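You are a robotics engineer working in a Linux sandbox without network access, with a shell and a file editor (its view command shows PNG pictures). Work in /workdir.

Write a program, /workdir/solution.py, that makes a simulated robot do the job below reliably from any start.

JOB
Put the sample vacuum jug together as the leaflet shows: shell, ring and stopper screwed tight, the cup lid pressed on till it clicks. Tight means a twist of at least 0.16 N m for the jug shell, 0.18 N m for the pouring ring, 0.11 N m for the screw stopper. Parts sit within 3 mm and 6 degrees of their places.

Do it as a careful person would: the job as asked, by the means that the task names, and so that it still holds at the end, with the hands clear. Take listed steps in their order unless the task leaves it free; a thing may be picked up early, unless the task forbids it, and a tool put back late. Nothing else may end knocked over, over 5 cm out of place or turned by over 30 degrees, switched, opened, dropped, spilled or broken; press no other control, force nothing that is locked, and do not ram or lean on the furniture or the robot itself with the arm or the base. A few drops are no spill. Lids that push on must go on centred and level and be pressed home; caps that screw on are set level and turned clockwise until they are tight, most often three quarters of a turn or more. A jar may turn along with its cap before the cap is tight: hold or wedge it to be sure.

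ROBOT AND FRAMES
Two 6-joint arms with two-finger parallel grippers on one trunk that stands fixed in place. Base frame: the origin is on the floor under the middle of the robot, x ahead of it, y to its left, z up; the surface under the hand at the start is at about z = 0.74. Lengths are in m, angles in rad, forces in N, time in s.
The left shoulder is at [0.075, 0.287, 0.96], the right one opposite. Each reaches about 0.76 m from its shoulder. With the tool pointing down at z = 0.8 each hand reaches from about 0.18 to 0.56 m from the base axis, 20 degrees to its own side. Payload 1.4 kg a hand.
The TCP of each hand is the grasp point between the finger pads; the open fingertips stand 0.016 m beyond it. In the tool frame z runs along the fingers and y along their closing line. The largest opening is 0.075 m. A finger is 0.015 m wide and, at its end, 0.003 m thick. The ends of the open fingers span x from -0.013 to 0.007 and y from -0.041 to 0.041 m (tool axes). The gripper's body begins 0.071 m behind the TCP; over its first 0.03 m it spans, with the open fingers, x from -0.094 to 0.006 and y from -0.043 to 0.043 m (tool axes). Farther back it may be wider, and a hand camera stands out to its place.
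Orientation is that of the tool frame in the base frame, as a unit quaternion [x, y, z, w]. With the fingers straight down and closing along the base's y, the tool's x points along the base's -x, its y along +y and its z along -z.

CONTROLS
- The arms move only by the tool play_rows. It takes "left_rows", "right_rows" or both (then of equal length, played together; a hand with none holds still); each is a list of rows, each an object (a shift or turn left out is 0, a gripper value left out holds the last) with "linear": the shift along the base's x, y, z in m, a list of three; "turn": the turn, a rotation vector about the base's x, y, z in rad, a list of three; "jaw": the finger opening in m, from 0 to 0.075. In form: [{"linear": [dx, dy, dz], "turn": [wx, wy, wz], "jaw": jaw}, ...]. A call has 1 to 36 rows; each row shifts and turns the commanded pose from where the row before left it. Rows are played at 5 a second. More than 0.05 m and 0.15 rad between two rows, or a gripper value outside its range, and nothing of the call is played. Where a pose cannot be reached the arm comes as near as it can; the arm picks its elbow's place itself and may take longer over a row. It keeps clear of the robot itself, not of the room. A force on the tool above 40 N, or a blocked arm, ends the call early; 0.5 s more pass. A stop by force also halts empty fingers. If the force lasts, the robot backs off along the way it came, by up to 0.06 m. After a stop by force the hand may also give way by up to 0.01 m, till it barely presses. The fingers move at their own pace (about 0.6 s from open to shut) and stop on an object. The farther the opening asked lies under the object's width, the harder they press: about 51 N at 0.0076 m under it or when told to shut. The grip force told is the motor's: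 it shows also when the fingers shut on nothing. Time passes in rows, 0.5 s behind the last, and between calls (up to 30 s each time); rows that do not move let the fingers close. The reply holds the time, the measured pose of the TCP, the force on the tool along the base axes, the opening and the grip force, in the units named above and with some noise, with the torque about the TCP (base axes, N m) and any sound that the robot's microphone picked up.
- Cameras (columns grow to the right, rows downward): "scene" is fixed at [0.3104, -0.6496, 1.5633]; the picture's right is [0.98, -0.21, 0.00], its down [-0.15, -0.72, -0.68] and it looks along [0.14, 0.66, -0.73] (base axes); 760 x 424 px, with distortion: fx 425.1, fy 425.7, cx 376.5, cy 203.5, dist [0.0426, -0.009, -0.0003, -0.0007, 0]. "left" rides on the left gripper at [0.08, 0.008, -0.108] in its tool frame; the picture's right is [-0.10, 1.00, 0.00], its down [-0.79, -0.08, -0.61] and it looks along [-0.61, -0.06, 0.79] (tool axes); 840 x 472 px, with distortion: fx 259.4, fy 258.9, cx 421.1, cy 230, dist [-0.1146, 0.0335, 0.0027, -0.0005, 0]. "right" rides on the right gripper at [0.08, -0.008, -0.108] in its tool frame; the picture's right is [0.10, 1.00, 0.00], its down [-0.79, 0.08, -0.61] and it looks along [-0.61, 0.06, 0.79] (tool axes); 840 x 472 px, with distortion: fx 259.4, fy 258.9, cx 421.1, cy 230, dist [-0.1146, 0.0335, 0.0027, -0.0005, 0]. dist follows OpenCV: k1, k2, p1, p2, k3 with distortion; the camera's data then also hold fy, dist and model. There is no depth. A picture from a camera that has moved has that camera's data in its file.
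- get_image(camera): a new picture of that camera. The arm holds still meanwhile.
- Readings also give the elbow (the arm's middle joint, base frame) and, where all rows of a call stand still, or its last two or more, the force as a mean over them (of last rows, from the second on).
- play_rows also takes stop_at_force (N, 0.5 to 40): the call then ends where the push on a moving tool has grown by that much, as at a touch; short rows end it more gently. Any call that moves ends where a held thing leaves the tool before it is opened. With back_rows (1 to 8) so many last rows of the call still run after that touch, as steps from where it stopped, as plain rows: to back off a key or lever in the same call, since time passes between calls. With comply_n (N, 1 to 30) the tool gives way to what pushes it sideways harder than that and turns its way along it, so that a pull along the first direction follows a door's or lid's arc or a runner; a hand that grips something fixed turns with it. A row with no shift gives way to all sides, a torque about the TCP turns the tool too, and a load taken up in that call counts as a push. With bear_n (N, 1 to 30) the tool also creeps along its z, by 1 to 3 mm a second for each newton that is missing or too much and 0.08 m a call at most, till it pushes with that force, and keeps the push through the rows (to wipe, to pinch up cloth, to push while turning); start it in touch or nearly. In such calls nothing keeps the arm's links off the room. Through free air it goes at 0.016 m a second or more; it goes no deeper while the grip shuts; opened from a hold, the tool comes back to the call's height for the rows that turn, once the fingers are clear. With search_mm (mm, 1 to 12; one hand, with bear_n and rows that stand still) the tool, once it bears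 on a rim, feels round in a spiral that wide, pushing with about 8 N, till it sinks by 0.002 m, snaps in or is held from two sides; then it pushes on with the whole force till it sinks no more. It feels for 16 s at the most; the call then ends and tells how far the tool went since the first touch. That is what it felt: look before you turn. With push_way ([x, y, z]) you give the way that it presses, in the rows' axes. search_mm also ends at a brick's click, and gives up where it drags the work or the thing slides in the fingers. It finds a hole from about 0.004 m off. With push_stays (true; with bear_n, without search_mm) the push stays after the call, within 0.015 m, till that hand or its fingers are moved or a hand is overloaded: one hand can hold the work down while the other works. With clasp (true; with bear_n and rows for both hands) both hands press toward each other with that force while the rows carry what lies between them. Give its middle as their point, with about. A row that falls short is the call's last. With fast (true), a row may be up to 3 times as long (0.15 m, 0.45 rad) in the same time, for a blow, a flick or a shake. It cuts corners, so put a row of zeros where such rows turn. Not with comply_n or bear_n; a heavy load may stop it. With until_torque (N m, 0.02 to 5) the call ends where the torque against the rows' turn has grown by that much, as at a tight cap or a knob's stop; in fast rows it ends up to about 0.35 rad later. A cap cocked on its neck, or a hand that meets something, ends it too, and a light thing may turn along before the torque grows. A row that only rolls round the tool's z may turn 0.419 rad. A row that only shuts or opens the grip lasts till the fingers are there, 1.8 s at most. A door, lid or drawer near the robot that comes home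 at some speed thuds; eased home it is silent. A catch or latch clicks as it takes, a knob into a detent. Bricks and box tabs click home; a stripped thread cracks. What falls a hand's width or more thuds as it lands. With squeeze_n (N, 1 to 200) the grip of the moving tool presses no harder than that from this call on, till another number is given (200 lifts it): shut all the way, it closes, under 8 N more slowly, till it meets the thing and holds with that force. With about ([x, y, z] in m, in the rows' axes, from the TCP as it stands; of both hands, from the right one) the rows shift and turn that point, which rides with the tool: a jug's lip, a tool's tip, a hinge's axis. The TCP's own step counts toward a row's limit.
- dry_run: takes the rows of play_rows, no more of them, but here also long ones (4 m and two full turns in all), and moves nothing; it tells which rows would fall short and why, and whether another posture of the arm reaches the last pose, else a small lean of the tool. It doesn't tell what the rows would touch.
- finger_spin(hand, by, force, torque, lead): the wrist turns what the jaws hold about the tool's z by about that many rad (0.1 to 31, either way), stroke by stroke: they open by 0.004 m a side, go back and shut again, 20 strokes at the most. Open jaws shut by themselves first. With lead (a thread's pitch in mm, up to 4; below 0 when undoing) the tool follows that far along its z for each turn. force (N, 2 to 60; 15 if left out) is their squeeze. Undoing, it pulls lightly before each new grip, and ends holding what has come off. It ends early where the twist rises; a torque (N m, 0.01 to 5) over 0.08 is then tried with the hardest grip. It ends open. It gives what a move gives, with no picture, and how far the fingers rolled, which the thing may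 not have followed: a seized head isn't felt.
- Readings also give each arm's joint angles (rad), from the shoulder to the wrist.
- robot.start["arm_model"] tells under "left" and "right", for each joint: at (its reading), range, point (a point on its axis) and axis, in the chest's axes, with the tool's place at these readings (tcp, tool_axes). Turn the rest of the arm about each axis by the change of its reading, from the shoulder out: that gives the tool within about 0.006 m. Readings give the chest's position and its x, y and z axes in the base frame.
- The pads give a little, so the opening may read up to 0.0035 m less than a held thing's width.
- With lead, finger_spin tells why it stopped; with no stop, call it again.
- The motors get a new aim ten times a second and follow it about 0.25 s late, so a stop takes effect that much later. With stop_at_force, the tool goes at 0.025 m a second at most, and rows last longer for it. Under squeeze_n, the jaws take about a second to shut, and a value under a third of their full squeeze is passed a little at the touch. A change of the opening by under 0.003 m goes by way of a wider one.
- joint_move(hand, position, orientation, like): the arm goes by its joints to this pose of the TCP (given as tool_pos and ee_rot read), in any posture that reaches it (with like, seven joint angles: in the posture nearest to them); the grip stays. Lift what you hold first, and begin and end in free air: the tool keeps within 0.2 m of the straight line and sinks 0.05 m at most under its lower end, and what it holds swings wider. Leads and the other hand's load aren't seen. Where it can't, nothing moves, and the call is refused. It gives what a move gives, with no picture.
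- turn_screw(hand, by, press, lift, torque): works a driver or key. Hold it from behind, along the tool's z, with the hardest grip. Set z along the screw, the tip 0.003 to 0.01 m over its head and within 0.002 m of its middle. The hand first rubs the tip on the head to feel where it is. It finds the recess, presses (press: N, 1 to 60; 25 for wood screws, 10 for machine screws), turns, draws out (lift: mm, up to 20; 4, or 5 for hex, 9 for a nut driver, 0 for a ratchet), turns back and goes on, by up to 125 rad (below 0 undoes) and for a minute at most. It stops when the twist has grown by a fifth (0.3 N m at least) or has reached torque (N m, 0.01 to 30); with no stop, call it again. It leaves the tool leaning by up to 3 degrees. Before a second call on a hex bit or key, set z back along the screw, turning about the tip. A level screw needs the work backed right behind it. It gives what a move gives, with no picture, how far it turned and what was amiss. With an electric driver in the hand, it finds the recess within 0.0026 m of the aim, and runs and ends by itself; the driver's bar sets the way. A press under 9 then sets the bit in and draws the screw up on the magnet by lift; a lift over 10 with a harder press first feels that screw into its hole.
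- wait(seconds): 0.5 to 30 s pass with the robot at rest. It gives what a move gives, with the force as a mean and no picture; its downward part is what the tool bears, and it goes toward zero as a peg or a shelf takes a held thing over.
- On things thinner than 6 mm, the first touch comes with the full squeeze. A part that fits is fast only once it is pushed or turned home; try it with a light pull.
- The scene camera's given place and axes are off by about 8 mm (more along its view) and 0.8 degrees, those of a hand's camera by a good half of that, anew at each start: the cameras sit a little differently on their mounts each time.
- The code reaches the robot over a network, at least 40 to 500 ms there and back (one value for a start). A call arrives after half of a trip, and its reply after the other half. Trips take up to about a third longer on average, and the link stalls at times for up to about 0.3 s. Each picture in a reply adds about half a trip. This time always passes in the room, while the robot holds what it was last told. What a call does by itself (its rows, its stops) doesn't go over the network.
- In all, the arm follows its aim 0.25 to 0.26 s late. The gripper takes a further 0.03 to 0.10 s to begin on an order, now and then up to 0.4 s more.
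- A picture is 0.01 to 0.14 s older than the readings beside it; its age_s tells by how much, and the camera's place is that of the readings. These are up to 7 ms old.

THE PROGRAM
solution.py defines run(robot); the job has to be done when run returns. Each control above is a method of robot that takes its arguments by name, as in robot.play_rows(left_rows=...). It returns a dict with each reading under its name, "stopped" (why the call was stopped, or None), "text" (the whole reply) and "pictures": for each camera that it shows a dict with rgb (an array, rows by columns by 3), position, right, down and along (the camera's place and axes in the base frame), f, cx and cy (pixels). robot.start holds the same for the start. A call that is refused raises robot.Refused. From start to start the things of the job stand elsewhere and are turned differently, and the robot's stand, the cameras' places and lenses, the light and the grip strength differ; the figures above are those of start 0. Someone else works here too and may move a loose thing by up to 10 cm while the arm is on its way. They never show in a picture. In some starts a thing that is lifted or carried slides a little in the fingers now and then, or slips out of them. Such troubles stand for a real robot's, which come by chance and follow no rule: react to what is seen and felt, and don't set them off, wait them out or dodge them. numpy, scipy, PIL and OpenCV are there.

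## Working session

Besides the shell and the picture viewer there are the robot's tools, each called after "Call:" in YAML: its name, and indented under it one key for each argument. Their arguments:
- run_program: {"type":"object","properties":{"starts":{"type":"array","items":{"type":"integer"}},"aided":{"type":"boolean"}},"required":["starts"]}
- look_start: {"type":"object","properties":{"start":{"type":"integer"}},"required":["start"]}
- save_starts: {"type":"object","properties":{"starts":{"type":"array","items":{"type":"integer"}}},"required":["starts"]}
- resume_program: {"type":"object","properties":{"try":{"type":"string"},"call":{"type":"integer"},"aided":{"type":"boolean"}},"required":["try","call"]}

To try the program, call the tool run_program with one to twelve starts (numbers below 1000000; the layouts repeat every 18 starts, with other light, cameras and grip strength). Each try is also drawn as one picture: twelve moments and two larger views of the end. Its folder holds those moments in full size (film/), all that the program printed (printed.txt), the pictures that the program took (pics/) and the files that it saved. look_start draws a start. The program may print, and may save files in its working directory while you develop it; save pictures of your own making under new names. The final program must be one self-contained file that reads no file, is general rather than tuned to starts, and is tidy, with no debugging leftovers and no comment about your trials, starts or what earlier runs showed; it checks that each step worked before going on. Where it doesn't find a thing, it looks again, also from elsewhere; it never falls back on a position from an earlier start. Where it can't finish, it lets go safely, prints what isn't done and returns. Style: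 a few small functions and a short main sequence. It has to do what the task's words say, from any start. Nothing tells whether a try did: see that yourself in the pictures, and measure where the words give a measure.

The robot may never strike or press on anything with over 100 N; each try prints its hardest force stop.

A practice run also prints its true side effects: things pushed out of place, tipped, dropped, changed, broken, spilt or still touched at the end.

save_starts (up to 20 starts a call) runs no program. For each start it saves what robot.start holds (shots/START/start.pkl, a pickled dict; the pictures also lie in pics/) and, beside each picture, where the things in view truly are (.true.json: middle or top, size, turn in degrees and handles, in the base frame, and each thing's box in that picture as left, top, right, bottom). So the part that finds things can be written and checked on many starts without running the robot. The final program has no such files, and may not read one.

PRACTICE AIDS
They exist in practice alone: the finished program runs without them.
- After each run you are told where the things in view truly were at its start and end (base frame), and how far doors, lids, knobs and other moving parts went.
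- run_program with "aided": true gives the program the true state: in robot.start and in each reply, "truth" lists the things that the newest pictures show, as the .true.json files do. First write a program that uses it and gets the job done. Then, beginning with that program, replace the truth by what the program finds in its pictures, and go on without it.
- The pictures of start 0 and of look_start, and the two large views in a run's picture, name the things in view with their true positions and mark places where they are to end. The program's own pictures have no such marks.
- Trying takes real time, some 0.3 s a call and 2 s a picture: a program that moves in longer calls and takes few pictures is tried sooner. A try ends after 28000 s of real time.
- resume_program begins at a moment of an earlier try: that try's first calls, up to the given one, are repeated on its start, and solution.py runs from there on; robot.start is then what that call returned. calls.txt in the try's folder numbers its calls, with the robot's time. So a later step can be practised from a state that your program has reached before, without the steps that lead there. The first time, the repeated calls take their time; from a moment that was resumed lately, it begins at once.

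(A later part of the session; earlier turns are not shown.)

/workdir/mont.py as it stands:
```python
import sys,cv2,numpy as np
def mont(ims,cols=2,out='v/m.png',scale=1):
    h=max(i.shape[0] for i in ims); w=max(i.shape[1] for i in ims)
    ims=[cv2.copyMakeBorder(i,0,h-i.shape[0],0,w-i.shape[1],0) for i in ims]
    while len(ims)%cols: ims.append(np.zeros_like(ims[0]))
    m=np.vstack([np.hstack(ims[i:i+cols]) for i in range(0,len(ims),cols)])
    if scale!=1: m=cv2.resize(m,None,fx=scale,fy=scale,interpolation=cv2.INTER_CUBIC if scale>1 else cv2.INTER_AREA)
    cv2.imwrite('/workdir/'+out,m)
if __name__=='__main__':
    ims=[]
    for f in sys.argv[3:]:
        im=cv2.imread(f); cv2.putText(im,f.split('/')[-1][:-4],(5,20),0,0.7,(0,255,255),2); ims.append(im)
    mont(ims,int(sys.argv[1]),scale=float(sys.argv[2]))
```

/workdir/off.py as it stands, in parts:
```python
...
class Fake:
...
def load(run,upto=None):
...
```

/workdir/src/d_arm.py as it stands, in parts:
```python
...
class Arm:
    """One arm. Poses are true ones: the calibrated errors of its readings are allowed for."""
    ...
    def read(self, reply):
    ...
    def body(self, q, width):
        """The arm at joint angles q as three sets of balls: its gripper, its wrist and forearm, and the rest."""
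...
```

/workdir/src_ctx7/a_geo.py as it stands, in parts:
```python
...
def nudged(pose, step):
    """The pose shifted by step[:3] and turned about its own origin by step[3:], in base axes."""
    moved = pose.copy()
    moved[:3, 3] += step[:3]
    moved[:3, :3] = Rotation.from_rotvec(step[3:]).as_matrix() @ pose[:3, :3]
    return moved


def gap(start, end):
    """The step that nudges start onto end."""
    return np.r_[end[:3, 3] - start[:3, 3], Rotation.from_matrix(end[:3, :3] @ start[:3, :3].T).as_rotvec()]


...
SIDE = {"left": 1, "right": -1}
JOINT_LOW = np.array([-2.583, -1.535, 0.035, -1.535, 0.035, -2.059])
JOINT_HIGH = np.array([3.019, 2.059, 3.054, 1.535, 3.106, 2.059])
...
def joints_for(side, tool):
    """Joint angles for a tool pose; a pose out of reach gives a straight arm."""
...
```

```bash
cd /workdir && cat > t65.py <<'E'
from off import *
# integrate commands; report calls where the reading is far from the command
for run in sys.argv[1:]:
    if not os.path.exists(f'runs/{run}/rec.pkl'): continue
    start,calls=pickle.load(open(f'runs/{run}/rec.pkl','rb')); arms={n:Arm(Fake(start),n) for n in SIDE}; bad=set()
    for n,(c,k,r) in enumerate(calls,1):
        for h,a in arms.items():
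            if h+'_rows' in k:
                qs=[]
                for row in k[h+'_rows']:
                    a.command=nudged(a.command,np.r_[row.get('linear',[0,0,0]),row.get('turn',[0,0,0])]); qs.append(joints_for(a.side,a.command))
                a.read(r); g=gap(a.reading,a.command); off=np.linalg.norm(g[:3])>0.03 or np.linalg.norm(g[3:])>0.1
                if off and h not in bad:
                    qs=np.array(qs); print(run,n,h,len(qs),'miss',np.round(g,2),'minslack',np.round(min((qs-JOINT_LOW).min(),(JOINT_HIGH-qs).min()),2),'maxstep',np.abs(np.diff(qs,axis=0)).max().round(2) if len(qs)>1 else 0,[l[:230] for l in r['text'].split('\n') if not l.startswith(('left_','right_','chest','clock')) and 'allow a turn' not in l])
                    if os.environ.get('Q'): print(qs[::3].round(2))
                (bad.add if off else bad.discard)(h)
                if r['stopped']: a.command=a.reading
E
Q=1 python3 t65.py 017_start59 | head -16; python3 t65.py 017_start{54,57,60,66,67,69,70,71} 016_start{40,48,50} | cut -c1-420
```

```text
017_start59 236 right 36 miss [-0.02  0.03 -0.1  -0.23  0.05  0.01] minslack 0.59 maxstep 0.1 ["right hand out of reach, approached as far as the arm can: row 33 (row 33: the arm would meet the robot's body; short by 0.037 m and 0.087 rad)"]
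[[ 0.43  0.36  2.11  0.19  1.16 -0.05]
 [ 0.46  0.22  2.07  0.12  1.25  0.1 ]
 [ 0.49  0.07  2.02  0.05  1.34  0.25]
 [ 0.52 -0.08  1.98 -0.02  1.43  0.4 ]
 [ 0.55 -0.23  1.94 -0.09  1.53  0.55]
 [ 0.58 -0.38  1.9  -0.16  1.62  0.7 ]
 [ 0.61 -0.53  1.86 -0.23  1.71  0.85]
 [ 0.64 -0.68  1.81 -0.3   1.8   1.01]
 [ 0.84 -0.69  1.93 -0.33  1.86  0.98]
 [ 1.15 -0.7   2.11 -0.39  1.94  0.95]
 [ 1.46 -0.71  2.28 -0.45  2.02  0.92]
 [ 1.67 -0.71  2.4  -0.49  2.08  0.9 ]]
017_start59 351 left 2 miss [-0.   -0.01 -0.04  0.01  0.02 -0.03] minslack 0.33 maxstep 0.03 []
[[ 0.98  0.65  1.34  1.2   1.55 -0.22]]
017_start59 423 left 2 miss [ 0.    0.01 -0.04  0.09  0.01 -0.03] minslack 0.36 maxstep 0.03 []
017_start54 93 right 36 miss [-0.01  0.03 -0.14 -0.36 -0.08 -0.12] minslack 0.54 maxstep 0.11 ["right hand out of reach, approached as far as the arm can: row 33 (row 33: the arm would meet the robot's body; short by 0.034 m and 0.087 rad)"]
017_start54 107 left 16 miss [-0.04  0.   -0.01  0.14  0.1  -0.63] minslack 0.15 maxstep 0.1 ['left hand out of reach, approached as far as the arm can: row 10 (row 10: the arm would meet the other arm; short by 0.007 m and 0.122 rad)']
017_start57 96 right 19 miss [ 0.09 -0.05 -0.2  -1.05 -0.54 -0.03] minslack 0.17 maxstep 0.08 ["right hand out of reach, approached as far as the arm can: row 9 (row 9: the arm would meet the robot's body; short by 0.006 m and 0.035 rad)"]
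017_start57 139 left 16 miss [-0.03 -0.   -0.01  0.09  0.05 -0.38] minslack 0.15 maxstep 0.1 ['left hand out of reach, approached as far as the arm can: row 12 (row 12: the arm would meet the other arm; short by 0.007 m and 0.122 rad)', 'the left forearm leant on something, up to 7 N']
017_start60 371 right 2 miss [ 0.01 -0.   -0.03 -0.06 -0.01 -0.04] minslack 0.35 maxstep 0.03 []
017_start60 609 left 2 miss [ 0.    0.   -0.03  0.06  0.   -0.04] minslack 0.36 maxstep 0.03 []
017_start60 783 left 2 miss [ 0.    0.   -0.03  0.08  0.   -0.03] minslack 0.28 maxstep 0.03 []
017_start60 844 left 2 miss [-0.01  0.01 -0.02  0.1   0.06  0.  ] minslack 0.44 maxstep 0.01 []
017_start66 514 right 36 miss [-0.06  0.01 -0.02 -0.01  0.08  0.16] minslack 0.67 maxstep 0.1 ["right hand out of reach, approached as far as the arm can: row 35 (row 35: the arm would meet the robot's body; short by 0.017 m and 0.052 rad)"]
017_start66 573 left 3 miss [-0.02  0.01 -0.02  0.06  0.09 -0.01] minslack 0.26 maxstep 0.07 []
017_start66 602 left 3 miss [-0.02  0.01 -0.02  0.05  0.09 -0.01] minslack 0.26 maxstep 0.07 []
017_start66 623 left 2 miss [-0.01  0.   -0.03  0.05  0.04 -0.03] minslack 0.38 maxstep 0.03 []
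017_start67 126 right 10 miss [ 0.01 -0.04 -0.14 -0.28  0.14 -0.18] minslack 0.59 maxstep 0.06 ["right hand out of reach, approached as far as the arm can: row 6 (row 6: the arm would meet the robot's body; short by 0.035 m and 0.087 rad)"]
017_start69 115 right 26 miss [ 0.05  0.03 -0.15 -0.13  0.07 -0.48] minslack 0.44 maxstep 0.13 ["right hand out of reach, approached as far as the arm can: row 21 (row 21: the arm would meet the robot's body; short by 0.024 m and 0.07 rad)"]
017_start69 359 left 2 miss [-0.01 -0.   -0.03  0.01  0.05 -0.04] minslack 0.53 maxstep 0.03 []
017_start69 462 left 2 miss [-0.    0.01 -0.03  0.08  0.01 -0.04] minslack 0.53 maxstep 0.03 []
017_start69 559 left 2 miss [-0.    0.01 -0.04  0.1   0.03 -0.05] minslack 0.52 maxstep 0.03 []
017_start69 577 right 3 miss [-0.03  0.04 -0.01 -0.   -0.    0.  ] minslack -0.14 maxstep 0.07 ['right hand out of reach, approached as far as the arm can: row 1 (row 1: joint 4 at its end (1 is at the shoulder); short by 0.008 m and 0.017 rad)']
017_start70 525 left 2 miss [-0.01 -0.01 -0.03  0.03  0.05 -0.05] minslack 0.3 maxstep 0.03 []
017_start70 764 left 2 miss [-0.01 -0.01 -0.03  0.04  0.05 -0.04] minslack 0.25 maxstep 0.03 []
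017_start70 774 right 36 miss [ 0.04  0.07 -0.21 -0.69 -0.2  -0.13] minslack 0.22 maxstep 0.12 ["right hand out of reach, approached as far as the arm can: row 31 (row 31: the arm would meet the robot's body; short by 0.033 m and 0.105 rad)"]
017_start70 841 left 2 miss [-0.    0.01 -0.01  0.1   0.02 -0.03] minslack 0.21 maxstep 0.03 []
017_start71 112 right 36 miss [-0.24 -0.16  0.03 -0.12  0.43  0.76] minslack 0.41 maxstep 0.12 ["right hand out of reach, approached as far as the arm can: row 28 (row 28: the arm would meet the robot's body; short by 0.03 m and 0.087 rad)"]
017_start71 243 left 1 miss [ 0.03 -0.01  0.   -0.03 -0.05  0.01] minslack 0.9 maxstep 0 ['left hand out of reach, approached as far as the arm can: row 1 (row 1: the arm would meet the other arm; short by 0.009 m and 0.0 rad)']
016_start40 440 right 3 miss [-0.01 -0.02 -0.02 -0.1   0.03  0.  ] minslack 0.26 maxstep 0.07 []
016_start40 468 right 2 miss [ 0.   -0.01 -0.04 -0.09  0.01 -0.02] minslack 0.31 maxstep 0.03 []
016_start40 604 left 3 miss [-0.02  0.01 -0.02  0.05  0.08 -0.02] minslack 0.25 maxstep 0.07 []
016_start40 661 left 3 miss [-0.02  0.01 -0.02  0.05  0.08 -0.02] minslack 0.25 maxstep 0.07 []
016_start40 681 left 2 miss [-0.   -0.   -0.04  0.03  0.02 -0.05] minslack 0.35 maxstep 0.03 []
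016_start40 773 left 3 miss [-0.02  0.01 -0.02  0.05  0.09 -0.02] minslack 0.26 maxstep 0.07 []
016_start40 830 left 3 miss [-0.02  0.01 -0.02  0.04  0.09 -0.02] minslack 0.27 maxstep 0.07 []
016_start40 848 left 2 miss [-0.    0.   -0.04  0.07  0.01 -0.04] minslack 0.26 maxstep 0.03 []
016_start40 915 left 2 miss [-0.02  0.01 -0.02  0.09  0.06 -0.02] minslack 0.57 maxstep 0.01 []
016_start48 683 left 4 miss [-0.    0.02 -0.03  0.09  0.02 -0.01] minslack 0.36 maxstep 0.05 []
016_start48 700 left 3 miss [-0.02  0.01 -0.02  0.06  0.07 -0.01] minslack 0.28 maxstep 0.07 []
016_start48 711 left 4 miss [-0.    0.02 -0.03  0.09  0.02 -0.01] minslack 0.36 maxstep 0.05 []
016_start48 727 left 3 miss [-0.02  0.01 -0.02  0.05  0.06 -0.01] minslack 0.43 maxstep 0.07 []
016_start48 740 left 4 miss [-0.01  0.02 -0.03  0.09  0.02 -0.01] minslack 0.35 maxstep 0.05 []
016_start48 750 left 2 miss [-0.01  0.   -0.04  0.05  0.03 -0.03] minslack 0.42 maxstep 0.03 []
016_start48 937 left 4 miss [-0.01  0.02 -0.03  0.09  0.02 -0.01] minslack 0.34 maxstep 0.05 []
016_start48 951 left 2 miss [-0.02  0.01 -0.04  0.06  0.08 -0.01] minslack 0.37 maxstep 0.03 []
016_start48 976 left 7 miss [-0.01  0.03 -0.04  0.15  0.03 -0.01] minslack 0.3 maxstep 0.01 []
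016_start48 1042 left 7 miss [-0.01  0.03 -0.04  0.15  0.03 -0.01] minslack 0.29 maxstep 0.01 []
016_start48 1109 left 7 miss [-0.01  0.03 -0.04  0.15  0.03 -0.02] minslack 0.3 maxstep 0.01 []
016_start48 1204 left 4 miss [-0.01  0.01 -0.03  0.08  0.01 -0.01] minslack 0.3 maxstep 0.05 []
016_start48 1219 left 3 miss [-0.02  0.   -0.03  0.05  0.06 -0.01] minslack 0.29 maxstep 0.07 []
016_start48 1234 left 4 miss [-0.01  0.01 -0.03  0.08  0.01 -0.01] minslack 0.31 maxstep 0.05 []
016_start48 1250 left 3 miss [-0.02  0.01 -0.03  0.06  0.06 -0.01] minslack 0.31 maxstep 0.07 []
016_start48 1263 left 4 miss [-0.01  0.01 -0.03  0.09  0.02 -0.01] minslack 0.31 maxstep 0.05 []
016_start48 1278 left 3 miss [-0.02  0.01 -0.03  0.05  0.06 -0.01] minslack 0.31 maxstep 0.07 []
016_start48 1291 left 4 miss [-0.01  0.01 -0.03  0.08  0.01 -0.01] minslack 0.32 maxstep 0.05 []
016_start48 1298 left 2 miss [-0.    0.   -0.04  0.06  0.01 -0.04] minslack 0.3 maxstep 0.03 []
016_start48 1352 right 2 miss [-0.01 -0.02 -0.03 -0.1   0.07 -0.  ] minslack 0.52 maxstep 0.01 []
016_start48 1404 right 2 miss [-0.01 -0.02 -0.03 -0.1   0.07 -0.  ] minslack 0.53 maxstep 0.01 []
016_start48 1454 right 2 miss [-0.01 -0.02 -0.03 -0.1   0.07 -0.  ] minslack 0.52 maxstep 0.01 []
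016_start48 1504 right 2 miss [-0.01 -0.02 -0.03 -0.11  0.07 -0.01] minslack 0.53 maxstep 0.01 []
016_start48 1555 right 2 miss [-0.01 -0.02 -0.03 -0.11  0.07 -0.01] minslack 0.53 maxstep 0.01 []
016_start48 1606 right 2 miss [-0.01 -0.02 -0.03 -0.11  0.07 -0.01] minslack 0.53 maxstep 0.01 []
016_start50 800 left 2 miss [-0.   -0.01 -0.04  0.01  0.04 -0.04] minslack 0.48 maxstep 0.03 []
016_start50 1020 left 2 miss [-0.   -0.01 -0.04  0.01  0.05 -0.04] minslack 0.42 maxstep 0.03 []
016_start50 1194 left 2 miss [ 0.01 -0.   -0.04  0.04  0.   -0.03] minslack 0.32 maxstep 0.03 []
016_start50 1250 left 2 miss [-0.01  0.01 -0.02  0.09  0.09  0.02] minslack 0.53 maxstep 0.01 ['heard: snap']
```

```bash
cd /workdir
cat > t66.py <<'E'
from off import *
import re
for run in sys.argv[1:]:
    start,calls=pickle.load(open(f'runs/{run}/rec.pkl','rb')); arms={n:Arm(Fake(start),n) for n in SIDE}; state=0
    for n,(c,k,r) in enumerate(calls,1):
        if 'right_rows' in k:
            a=arms['right']; cs=[]
            for row in k['right_rows']:
                a.command=nudged(a.command,np.r_[row.get('linear',[0,0,0]),row.get('turn',[0,0,0])]); cs.append(a.command)
            a.read(r); m=re.search(r"row (\d+): the arm would meet the robot's body",r['text'])
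            if state==1: print('    next call: cmd-reading',gap(a.reading,a.command).round(3),'short' if 'out of reach' in r['text'] else ''); break
            if m:
                i=int(m[1])-1; out=[]
                for cc in (cs[i-1],a.reading,cs[i]):
                    B=np.vstack(a.body(joints_for(a.side,cc),0.075)[:2]); d=np.hypot(B[:,0]-0.0,B[:,1])-B[:,3]; j=d.argmin(); out.append(f'{d[j]:.3f}@{B[j,:3].round(2)}')
                print(run,n,*out,'read-row',np.linalg.norm(gap(cs[i-1],a.reading)[:3]).round(3),np.linalg.norm(gap(cs[i],a.reading)[:3]).round(3)); a.command=a.reading; state=1
E
python3 t66.py 017_start{54,57,59,66,67,69,70,71}
```

```text
017_start54 93 -0.011@[-0.   -0.03  1.38] -0.008@[-0.   -0.03  1.38] -0.033@[-0.01  0.    1.35] read-row 0.004 0.039
    next call: cmd-reading [ 0.003 -0.032 -0.135 -0.399 -0.219 -0.098] short
017_start57 96 0.007@[ 0.02 -0.01  1.23] 0.001@[-0.01 -0.04  1.31] -0.006@[-0.01 -0.03  1.3 ] read-row 0.022 0.008
    next call: cmd-reading [ 0.036 -0.486  0.028  0.364  0.72  -0.867] short
017_start59 236 -0.001@[-0.01 -0.02  1.19] -0.000@[-0.01 -0.02  1.19] 0.020@[-0.03 -0.02  1.16] read-row 0.003 0.041
    next call: cmd-reading [ 0.002  0.001  0.002 -0.004 -0.007 -0.007] 
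017_start66 514 -0.006@[0.01 0.01 1.27] -0.007@[-0.    0.01  1.28] 0.007@[-0.02 -0.01  1.29] read-row 0.007 0.029
    next call: cmd-reading [ 0.059  0.007 -0.411 -0.876  0.152 -0.509] short
017_start67 126 -0.007@[ 0.03 -0.02  1.21] -0.004@[-0.   -0.02  1.01] -0.010@[ 0.03 -0.01  1.18] read-row 0.008 0.041
    next call: cmd-reading [ 0.197 -0.509  0.118 -0.618  0.394 -0.886] short
017_start69 115 0.010@[-0.01 -0.03  1.09] 0.006@[-0.01 -0.02  1.09] -0.012@[-0.01 -0.    1.07] read-row 0.008 0.028
    next call: cmd-reading [-0.158 -0.356 -0.091 -0.084  0.931 -0.455] short
017_start70 774 -0.004@[ 0.   -0.    1.29] 0.004@[0.01 0.   1.25] -0.007@[ 0.01 -0.01  1.32] read-row 0.014 0.049
    next call: cmd-reading [ 0.006 -0.012  0.012  0.033 -0.003 -0.014] 
017_start71 112 -0.010@[-0.   -0.    1.37] -0.006@[-0.01 -0.    1.37] 0.003@[-0.01 -0.    1.41] read-row 0.007 0.03
    next call: cmd-reading [ 0.251  0.196 -0.476 -1.032 -0.908 -0.958] short
```

View /workdir/start0/pics/000_scene.png

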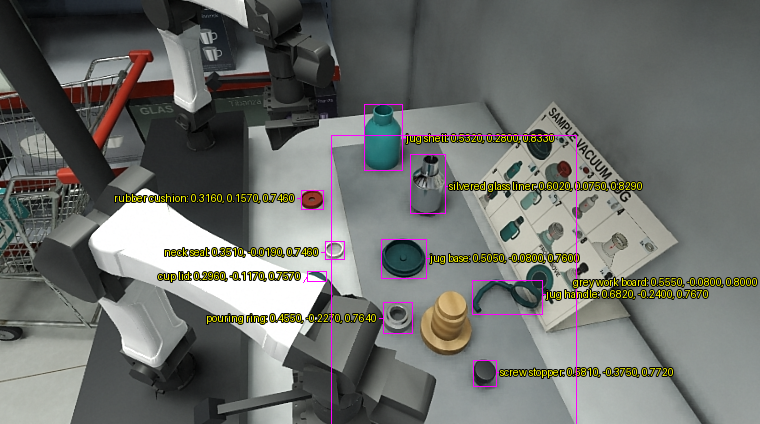

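```bash
cd /workdir; wc -l src/*.py; cat src/a_geo.py src/d_arm.py
```

```text
  123 src/a_geo.py
  222 src/b_things.py
  286 src/c_vision.py
  144 src/d_arm.py
   74 src/dev.py
  136 src/e_find.py
  232 src/f_plan.py
  443 src/g_work.py
  147 src/h_main.py
 1807 total
"""Puts the sample vacuum jug together in the order of its leaflet.

Both arms are first calibrated against the work board with their own cameras. Every part is then
found by matching its outline, picked up, measured in the fingers, set on the jug and checked.
"""
import collections
import contextlib
import functools
import itertools

import cv2
import numpy as np
from scipy.optimize import least_squares
from scipy.spatial.distance import cdist
from scipy.spatial.transform import Rotation

MM, DEG = 1e-3, np.pi / 180
UP = np.array([0.0, 0.0, 1.0])
RANDOM = np.random.default_rng(1)


class Trouble(Exception):
    """A step did not work out."""


# ---------------------------------------------------------------- poses (4 x 4 matrices)

def unit(v):
    return v / np.maximum(np.linalg.norm(v, axis=-1, keepdims=True), 1e-12)


def shift(x=0.0, y=0.0, z=0.0):
    pose = np.eye(4)
    pose[:3, 3] = x, y, z
    return pose


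def turn(axis, angle):
    i, j = (axis + 1) % 3, (axis + 2) % 3
    pose = np.eye(4)
    pose[i, i] = pose[j, j] = np.cos(angle)
    pose[j, i], pose[i, j] = np.sin(angle), -np.sin(angle)
    return pose


def inverse(pose):
    back = np.eye(4)
    back[:3, :3] = pose[:3, :3].T
    back[:3, 3] = -pose[:3, 3] @ pose[:3, :3]
    return back


def carry(pose, points):
    return points @ pose[:3, :3].T + pose[:3, 3]


def nudged(pose, step):
    """The pose shifted by step[:3] and turned about its own origin by step[3:], in base axes."""
    moved = pose.copy()
    moved[:3, 3] += step[:3]
    moved[:3, :3] = Rotation.from_rotvec(step[3:]).as_matrix() @ pose[:3, :3]
    return moved


def gap(start, end):
    """The step that nudges start onto end."""
    return np.r_[end[:3, 3] - start[:3, 3], Rotation.from_matrix(end[:3, :3] @ start[:3, :3].T).as_rotvec()]


def aligned(pose, axis):
    """The pose turned by the shortest way until its z lies along axis."""
    normal = np.cross(pose[:3, 2], axis)
    angle = np.arctan2(np.linalg.norm(normal), pose[:3, 2] @ axis)
    return nudged(pose, np.r_[0, 0, 0, (unit(normal) if normal.any() else pose[:3, 0]) * angle])


def lean(pose):
    return np.arccos(np.clip(pose[2, 2], -1, 1))


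# ---------------------------------------------------------------- the arms' kinematics

SIDE = {"left": 1, "right": -1}
JOINT_LOW = np.array([-2.583, -1.535, 0.035, -1.535, 0.035, -2.059])
JOINT_HIGH = np.array([3.019, 2.059, 3.054, 1.535, 3.106, 2.059])
FOOT_TILT = np.array([0, -0.88]) * DEG
UPPER_ARM, FOREARM, FOREARM_BEND, WRIST, HAND, CRANK = 0.264, 0.25224, 0.24017, 0.074, 0.1663, 0.044


def links(side, q):
    """Poses of the shoulder, elbow, wrist, hand and tool at joint angles q."""
    shoulder = shift(0.06, 0.3 * side, 0.96) @ turn(2, -side * q[0]) @ shift(0.02) @ turn(1, q[1])
    elbow = shoulder @ shift(z=UPPER_ARM) @ turn(1, q[2] - FOREARM_BEND)
    wrist = elbow @ shift(z=FOREARM) @ turn(1, q[3] + FOREARM_BEND)
    hand = wrist @ shift(z=WRIST) @ turn(0, -side * (q[4] - np.pi / 2))
    return shoulder, elbow, wrist, hand, hand @ turn(2, -side * q[5]) @ shift(CRANK, 0, HAND)


def joints_for(side, tool):
    """Joint angles for a tool pose; a pose out of reach gives a straight arm."""
    centre = tool[:3, 3] - CRANK * tool[:3, 0] - HAND * tool[:3, 2] - (0.06, 0.3 * side, 0.96)
    yaw = np.arctan2(centre[1], centre[0])
    m = turn(2, -yaw) @ tool
    pitch = np.arctan2(m[0, 2], m[2, 2]) % (2 * np.pi)
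    out, up = np.hypot(*centre[:2]) - 0.02 - WRIST * np.sin(pitch), centre[2] - WRIST * np.cos(pitch)
    bend = np.arccos(np.clip((out ** 2 + up ** 2 - UPPER_ARM ** 2 - FOREARM ** 2) / (2 * UPPER_ARM * FOREARM), -1, 1))
    lift = np.arctan2(out, up) - np.arctan2(FOREARM * np.sin(bend), UPPER_ARM + FOREARM * np.cos(bend))
    return np.array([-side * yaw, lift, bend + FOREARM_BEND, pitch - lift - bend - FOREARM_BEND,
                     np.pi / 2 + side * np.arcsin(np.clip(m[1, 2], -1, 1)), -side * np.arctan2(m[1, 0], m[1, 1])])


def sag(q):
    """How far the joints give under the arm's own weight, unseen by their readings."""
    upper_arm, forearm, hand = np.sin([q[1], q[1] + q[2] - FOREARM_BEND, q[1] + q[2] + q[3]]) * (1, 1, np.sin(q[4]))
    elbow = 0.25 * forearm + 0.08 * hand
    return np.array([0, 0.41 * upper_arm + elbow, elbow - 0.15, 0.48 * hand, 0, 0]) * DEG


def tool_pose(place, yaw=0.0, pitch=0.0, roll=0.0):
    """Fingers down, then leaning away from the robot by pitch and to the side by roll."""
    return shift(*place) @ turn(2, yaw) @ turn(0, roll) @ turn(1, np.pi - pitch)


# ---------------------------------------------------------------- one arm

def balls(places, radius):
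    return np.c_[np.array(list(places), float), np.full(len(places), radius)] * MM


# The arm as balls (x, y, z, radius), in the frames of its links.
FINGER_BALLS = np.vstack([balls([(x, 1.5, z) for x, z in ((5, 14), (0, 14), (-5, 14), (5, 7), (-3, 5), (-11, 6))], 1.8),
                          balls([(x, 3.2, z) for x, z in ((3.5, -2), (-6, -3), (-15, -3), (3.5, -11), (-9, -12), (-23, -12))], 3.5),
                          balls([(x, 7, -25) for x in (1, -14, -30)], 6.5), balls([(x, 10, -40) for x in (-2, -22, -42)], 10),
                          balls([(x, 14, -60) for x in (-4, -30, -55, -80)], 14)])
GRIPPER_BALLS = np.vstack([balls(list(itertools.product((-10, -44, -78), (-34, 0, 34), [-82])), 21),
                           balls([(-44, 0, z) for z in (-110, -140, -170, -195)], 36),
                           balls([(x, 0, -119) for x in (0, 20, 40, 60)], 11)])
CAMERA_BALLS = balls([(0, 0, -12)], 21)
WRIST_BALLS = balls([(-58, 0, 0), (-78, 0, 0), (-45, 0, -40)], 42)
LINK_BALLS = balls([(0, 0, z) for z in range(0, 260, 42)], 48)
COLUMN_BALLS = balls([(0, 0, z) for z in range(760, 980, 40)], 60)
STIFFNESS = np.array([80, 80, 80, 10, 10, 10])  # of the joints, N m / rad


class Arm:
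    """One arm. Poses are true ones: the calibrated errors of its readings are allowed for."""

    def __init__(self, robot, name):
        self.robot, self.name, self.side = robot, name, SIDE[name]
        self.read(robot.start)
        self.command, self.trim = self.reading, np.zeros(6)
        self.held, self.grip, self.gain, self.heard = None, None, np.ones(3), ""
        self.given_mount = self.seen_mount = inverse(self.reading) @ camera_pose(robot.start["pictures"][name])
        self.set_errors(np.zeros(len(ARM_DOUBT)))
        self.finder = View(self, robot.start["pictures"][name])

    def set_errors(self, errors):
        home = np.array([0, 0.4, 1.8, 0.94, np.pi / 2, 0])
        self.errors = errors
        tilted = nudged(np.eye(4), np.r_[0, 0, 0, errors[15:] + FOOT_TILT, 0])
        self.foot = shift(*(errors[6:9] + (links(self.side, home)[-1] - tilted @ links(self.side, home + errors[:6] + sag(home))[-1])[:3, 3])) @ tilted
        self.mount = nudged(np.eye(4), errors[9:15]) @ self.seen_mount

    def read(self, reply):
        self.reply = reply
        self.reading = shift(*reply[self.name + "_tool_pos"])
        rough = links(self.side, np.delete(reply[self.name + "_joint angles"], 2))[-1]
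        self.reading[:3, :3] = rough[:3, :3]
        self.q = joints_for(self.side, self.reading)
        self.width = reply[self.name + "_width"]
        self.force, self.moment = np.array(reply[self.name + "_contact_force"]), np.array(reply[self.name + "_moment"])

    def tool_at(self, q):
        return self.foot @ links(self.side, q + self.errors[:6] + sag(q))[-1]

    @property
    def tool(self):
        return self.tool_at(self.q)

    def joints(self, tool):
        q = joints_for(self.side, inverse(self.foot) @ tool) - self.errors[:6]
        return q - sag(q)

    def slack(self, tool):
        """How far (rad) the arm is from its joint limits and from being straight; below zero out of reach."""
        q = self.joints(tool)
        true = q + self.errors[:6]
        return min((np.minimum(q, true) - JOINT_LOW).min(), (JOINT_HIGH - np.maximum(q, true)).min(), (q[2] - FOREARM_BEND - 0.18) / 2)

    def body(self, q, width):
        """The arm at joint angles q as three sets of balls: its gripper, its wrist and forearm, and the rest."""
        shoulder, elbow, _, hand, tool = (self.foot @ link for link in links(self.side, q + self.errors[:6] + sag(q)))
        fingers = [(FINGER_BALLS + (0, width / 2, 0, 0)) * (1, side, 1, 1) for side in (1, -1)]
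        gripper, camera, wrist, forearm, upper_arm, column = (np.c_[carry(frame, group[:, :3]), group[:, 3]] for frame, group in (
            (tool, np.vstack([*fingers, GRIPPER_BALLS])), (tool @ self.given_mount, CAMERA_BALLS), (hand, WRIST_BALLS),
            (elbow, LINK_BALLS), (shoulder, LINK_BALLS), (shift(0.06, 0.3 * self.side), COLUMN_BALLS)))
        return np.vstack([gripper, camera]), np.vstack([wrist, forearm]), np.vstack([upper_arm, column])

    def play(self, commands, jaw=None, rest=0):
        """Plays commanded poses as rows, then some rows at rest."""
        rows = []
        for command in commands:
            step, self.command = gap(self.command, command), command
            rows.append({"linear": step[:3].tolist(), "turn": step[3:].tolist()})
        rows += [{} for _ in range(rest)]
        if jaw is not None:
            rows[0]["jaw"] = float(np.clip(jaw, 0, 0.075))
        for first in range(0, len(rows), 36):
            self.read(self.robot.play_rows(**{self.name + "_rows": rows[first:first + 36]}))
            self.heard += str(self.reply.get("heard") or "")
            if self.reply.get("heard"): log("HEARD", self.reply["heard"]) #D
            if self.held:
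                self.held.pose = self.tool @ self.grip
            if self.reply["stopped"]:
                self.command, self.trim = self.reading, np.zeros(6)
                raise Trouble(f"the {self.name} arm was stopped: {self.reply['stopped']}")

    def swing(self, waypoints, pace=1.0, **options):
        """Goes through the joint angles in waypoints on straight lines in joint space."""
        commands, q = [], joints_for(self.side, self.command)
        for goal in waypoints:
            fine = [links(self.side, q + (goal - q) * f)[-1] for f in np.linspace(0, 1, 9)]
            steps = np.array([gap(a, b) for a, b in zip(fine, fine[1:])])
            size = max(np.linalg.norm(steps[:, :3], axis=1).max() / 0.042, np.linalg.norm(steps[:, 3:], axis=1).max() / 0.13)
            commands += [links(self.side, q + (goal - q) * f)[-1] for f in np.linspace(0, 1, int(8 * size / pace) + 2)[1:]]
            commands.append(commands[-1])
            q = goal
        self.trim = np.zeros(6)
        self.play(commands, **options)

    def aim(self, tool, press=0.0):
        """The command that, with the trim found so far, holds the tool pose and presses down by some newtons."""
        q = self.joints(nudged(tool, self.trim))
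        levers = np.array([links(self.side, q + step)[-1][2, 3] - links(self.side, q - step)[-1][2, 3] for step in np.eye(6) * 1e-4]) / 2e-4
        return links(self.side, q - press * levers / STIFFNESS)[-1]

    def glide(self, tool, step=0.02, press=0.0, **options):
        """Goes straight to the tool pose."""
        move = gap(self.command, self.aim(tool, press))
        count = 1 + int(max(np.linalg.norm(move[:3]) / step, np.linalg.norm(move[3:]) / 0.1))
        self.play([nudged(self.command, move * (i + 1) / count) for i in range(count)], **options)

    def miss(self, tool, point):
        """The step still to go to the tool pose, for a point in the tool's frame."""
        return gap(self.tool @ shift(*point), tool @ shift(*point))

    def servo(self, tool, point, tolerance, limit=0.02):
        """Goes to the tool pose and trims the command, by limit at most, until the point is there; returns the miss."""
        bounds = self.trim + np.outer([-1, 1], np.repeat([limit, limit / 0.2], 3))
        for attempt in range(13):
            self.glide(tool)
            miss = self.miss(tool, point)
            crooked = np.linalg.norm(miss[3:]) > 0.5 * DEG and attempt < 4
            if np.linalg.norm(miss[:3]) < tolerance * (1 + attempt / 8) and not crooked or attempt == 12:
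                return miss
            twist = miss[3:] * crooked
            self.trim = np.clip(self.trim + 0.65 * np.r_[miss[:3] - np.cross(twist, tool[:3, :3] @ point), twist], *bounds)

    def preview(self, q):
        """A view, only good for telling what would be in the picture at joint angles q."""
        self.finder.q = q
        return self.finder

    def look(self):
        return View(self, self.robot.get_image(camera=self.name)["pictures"][self.name])
```

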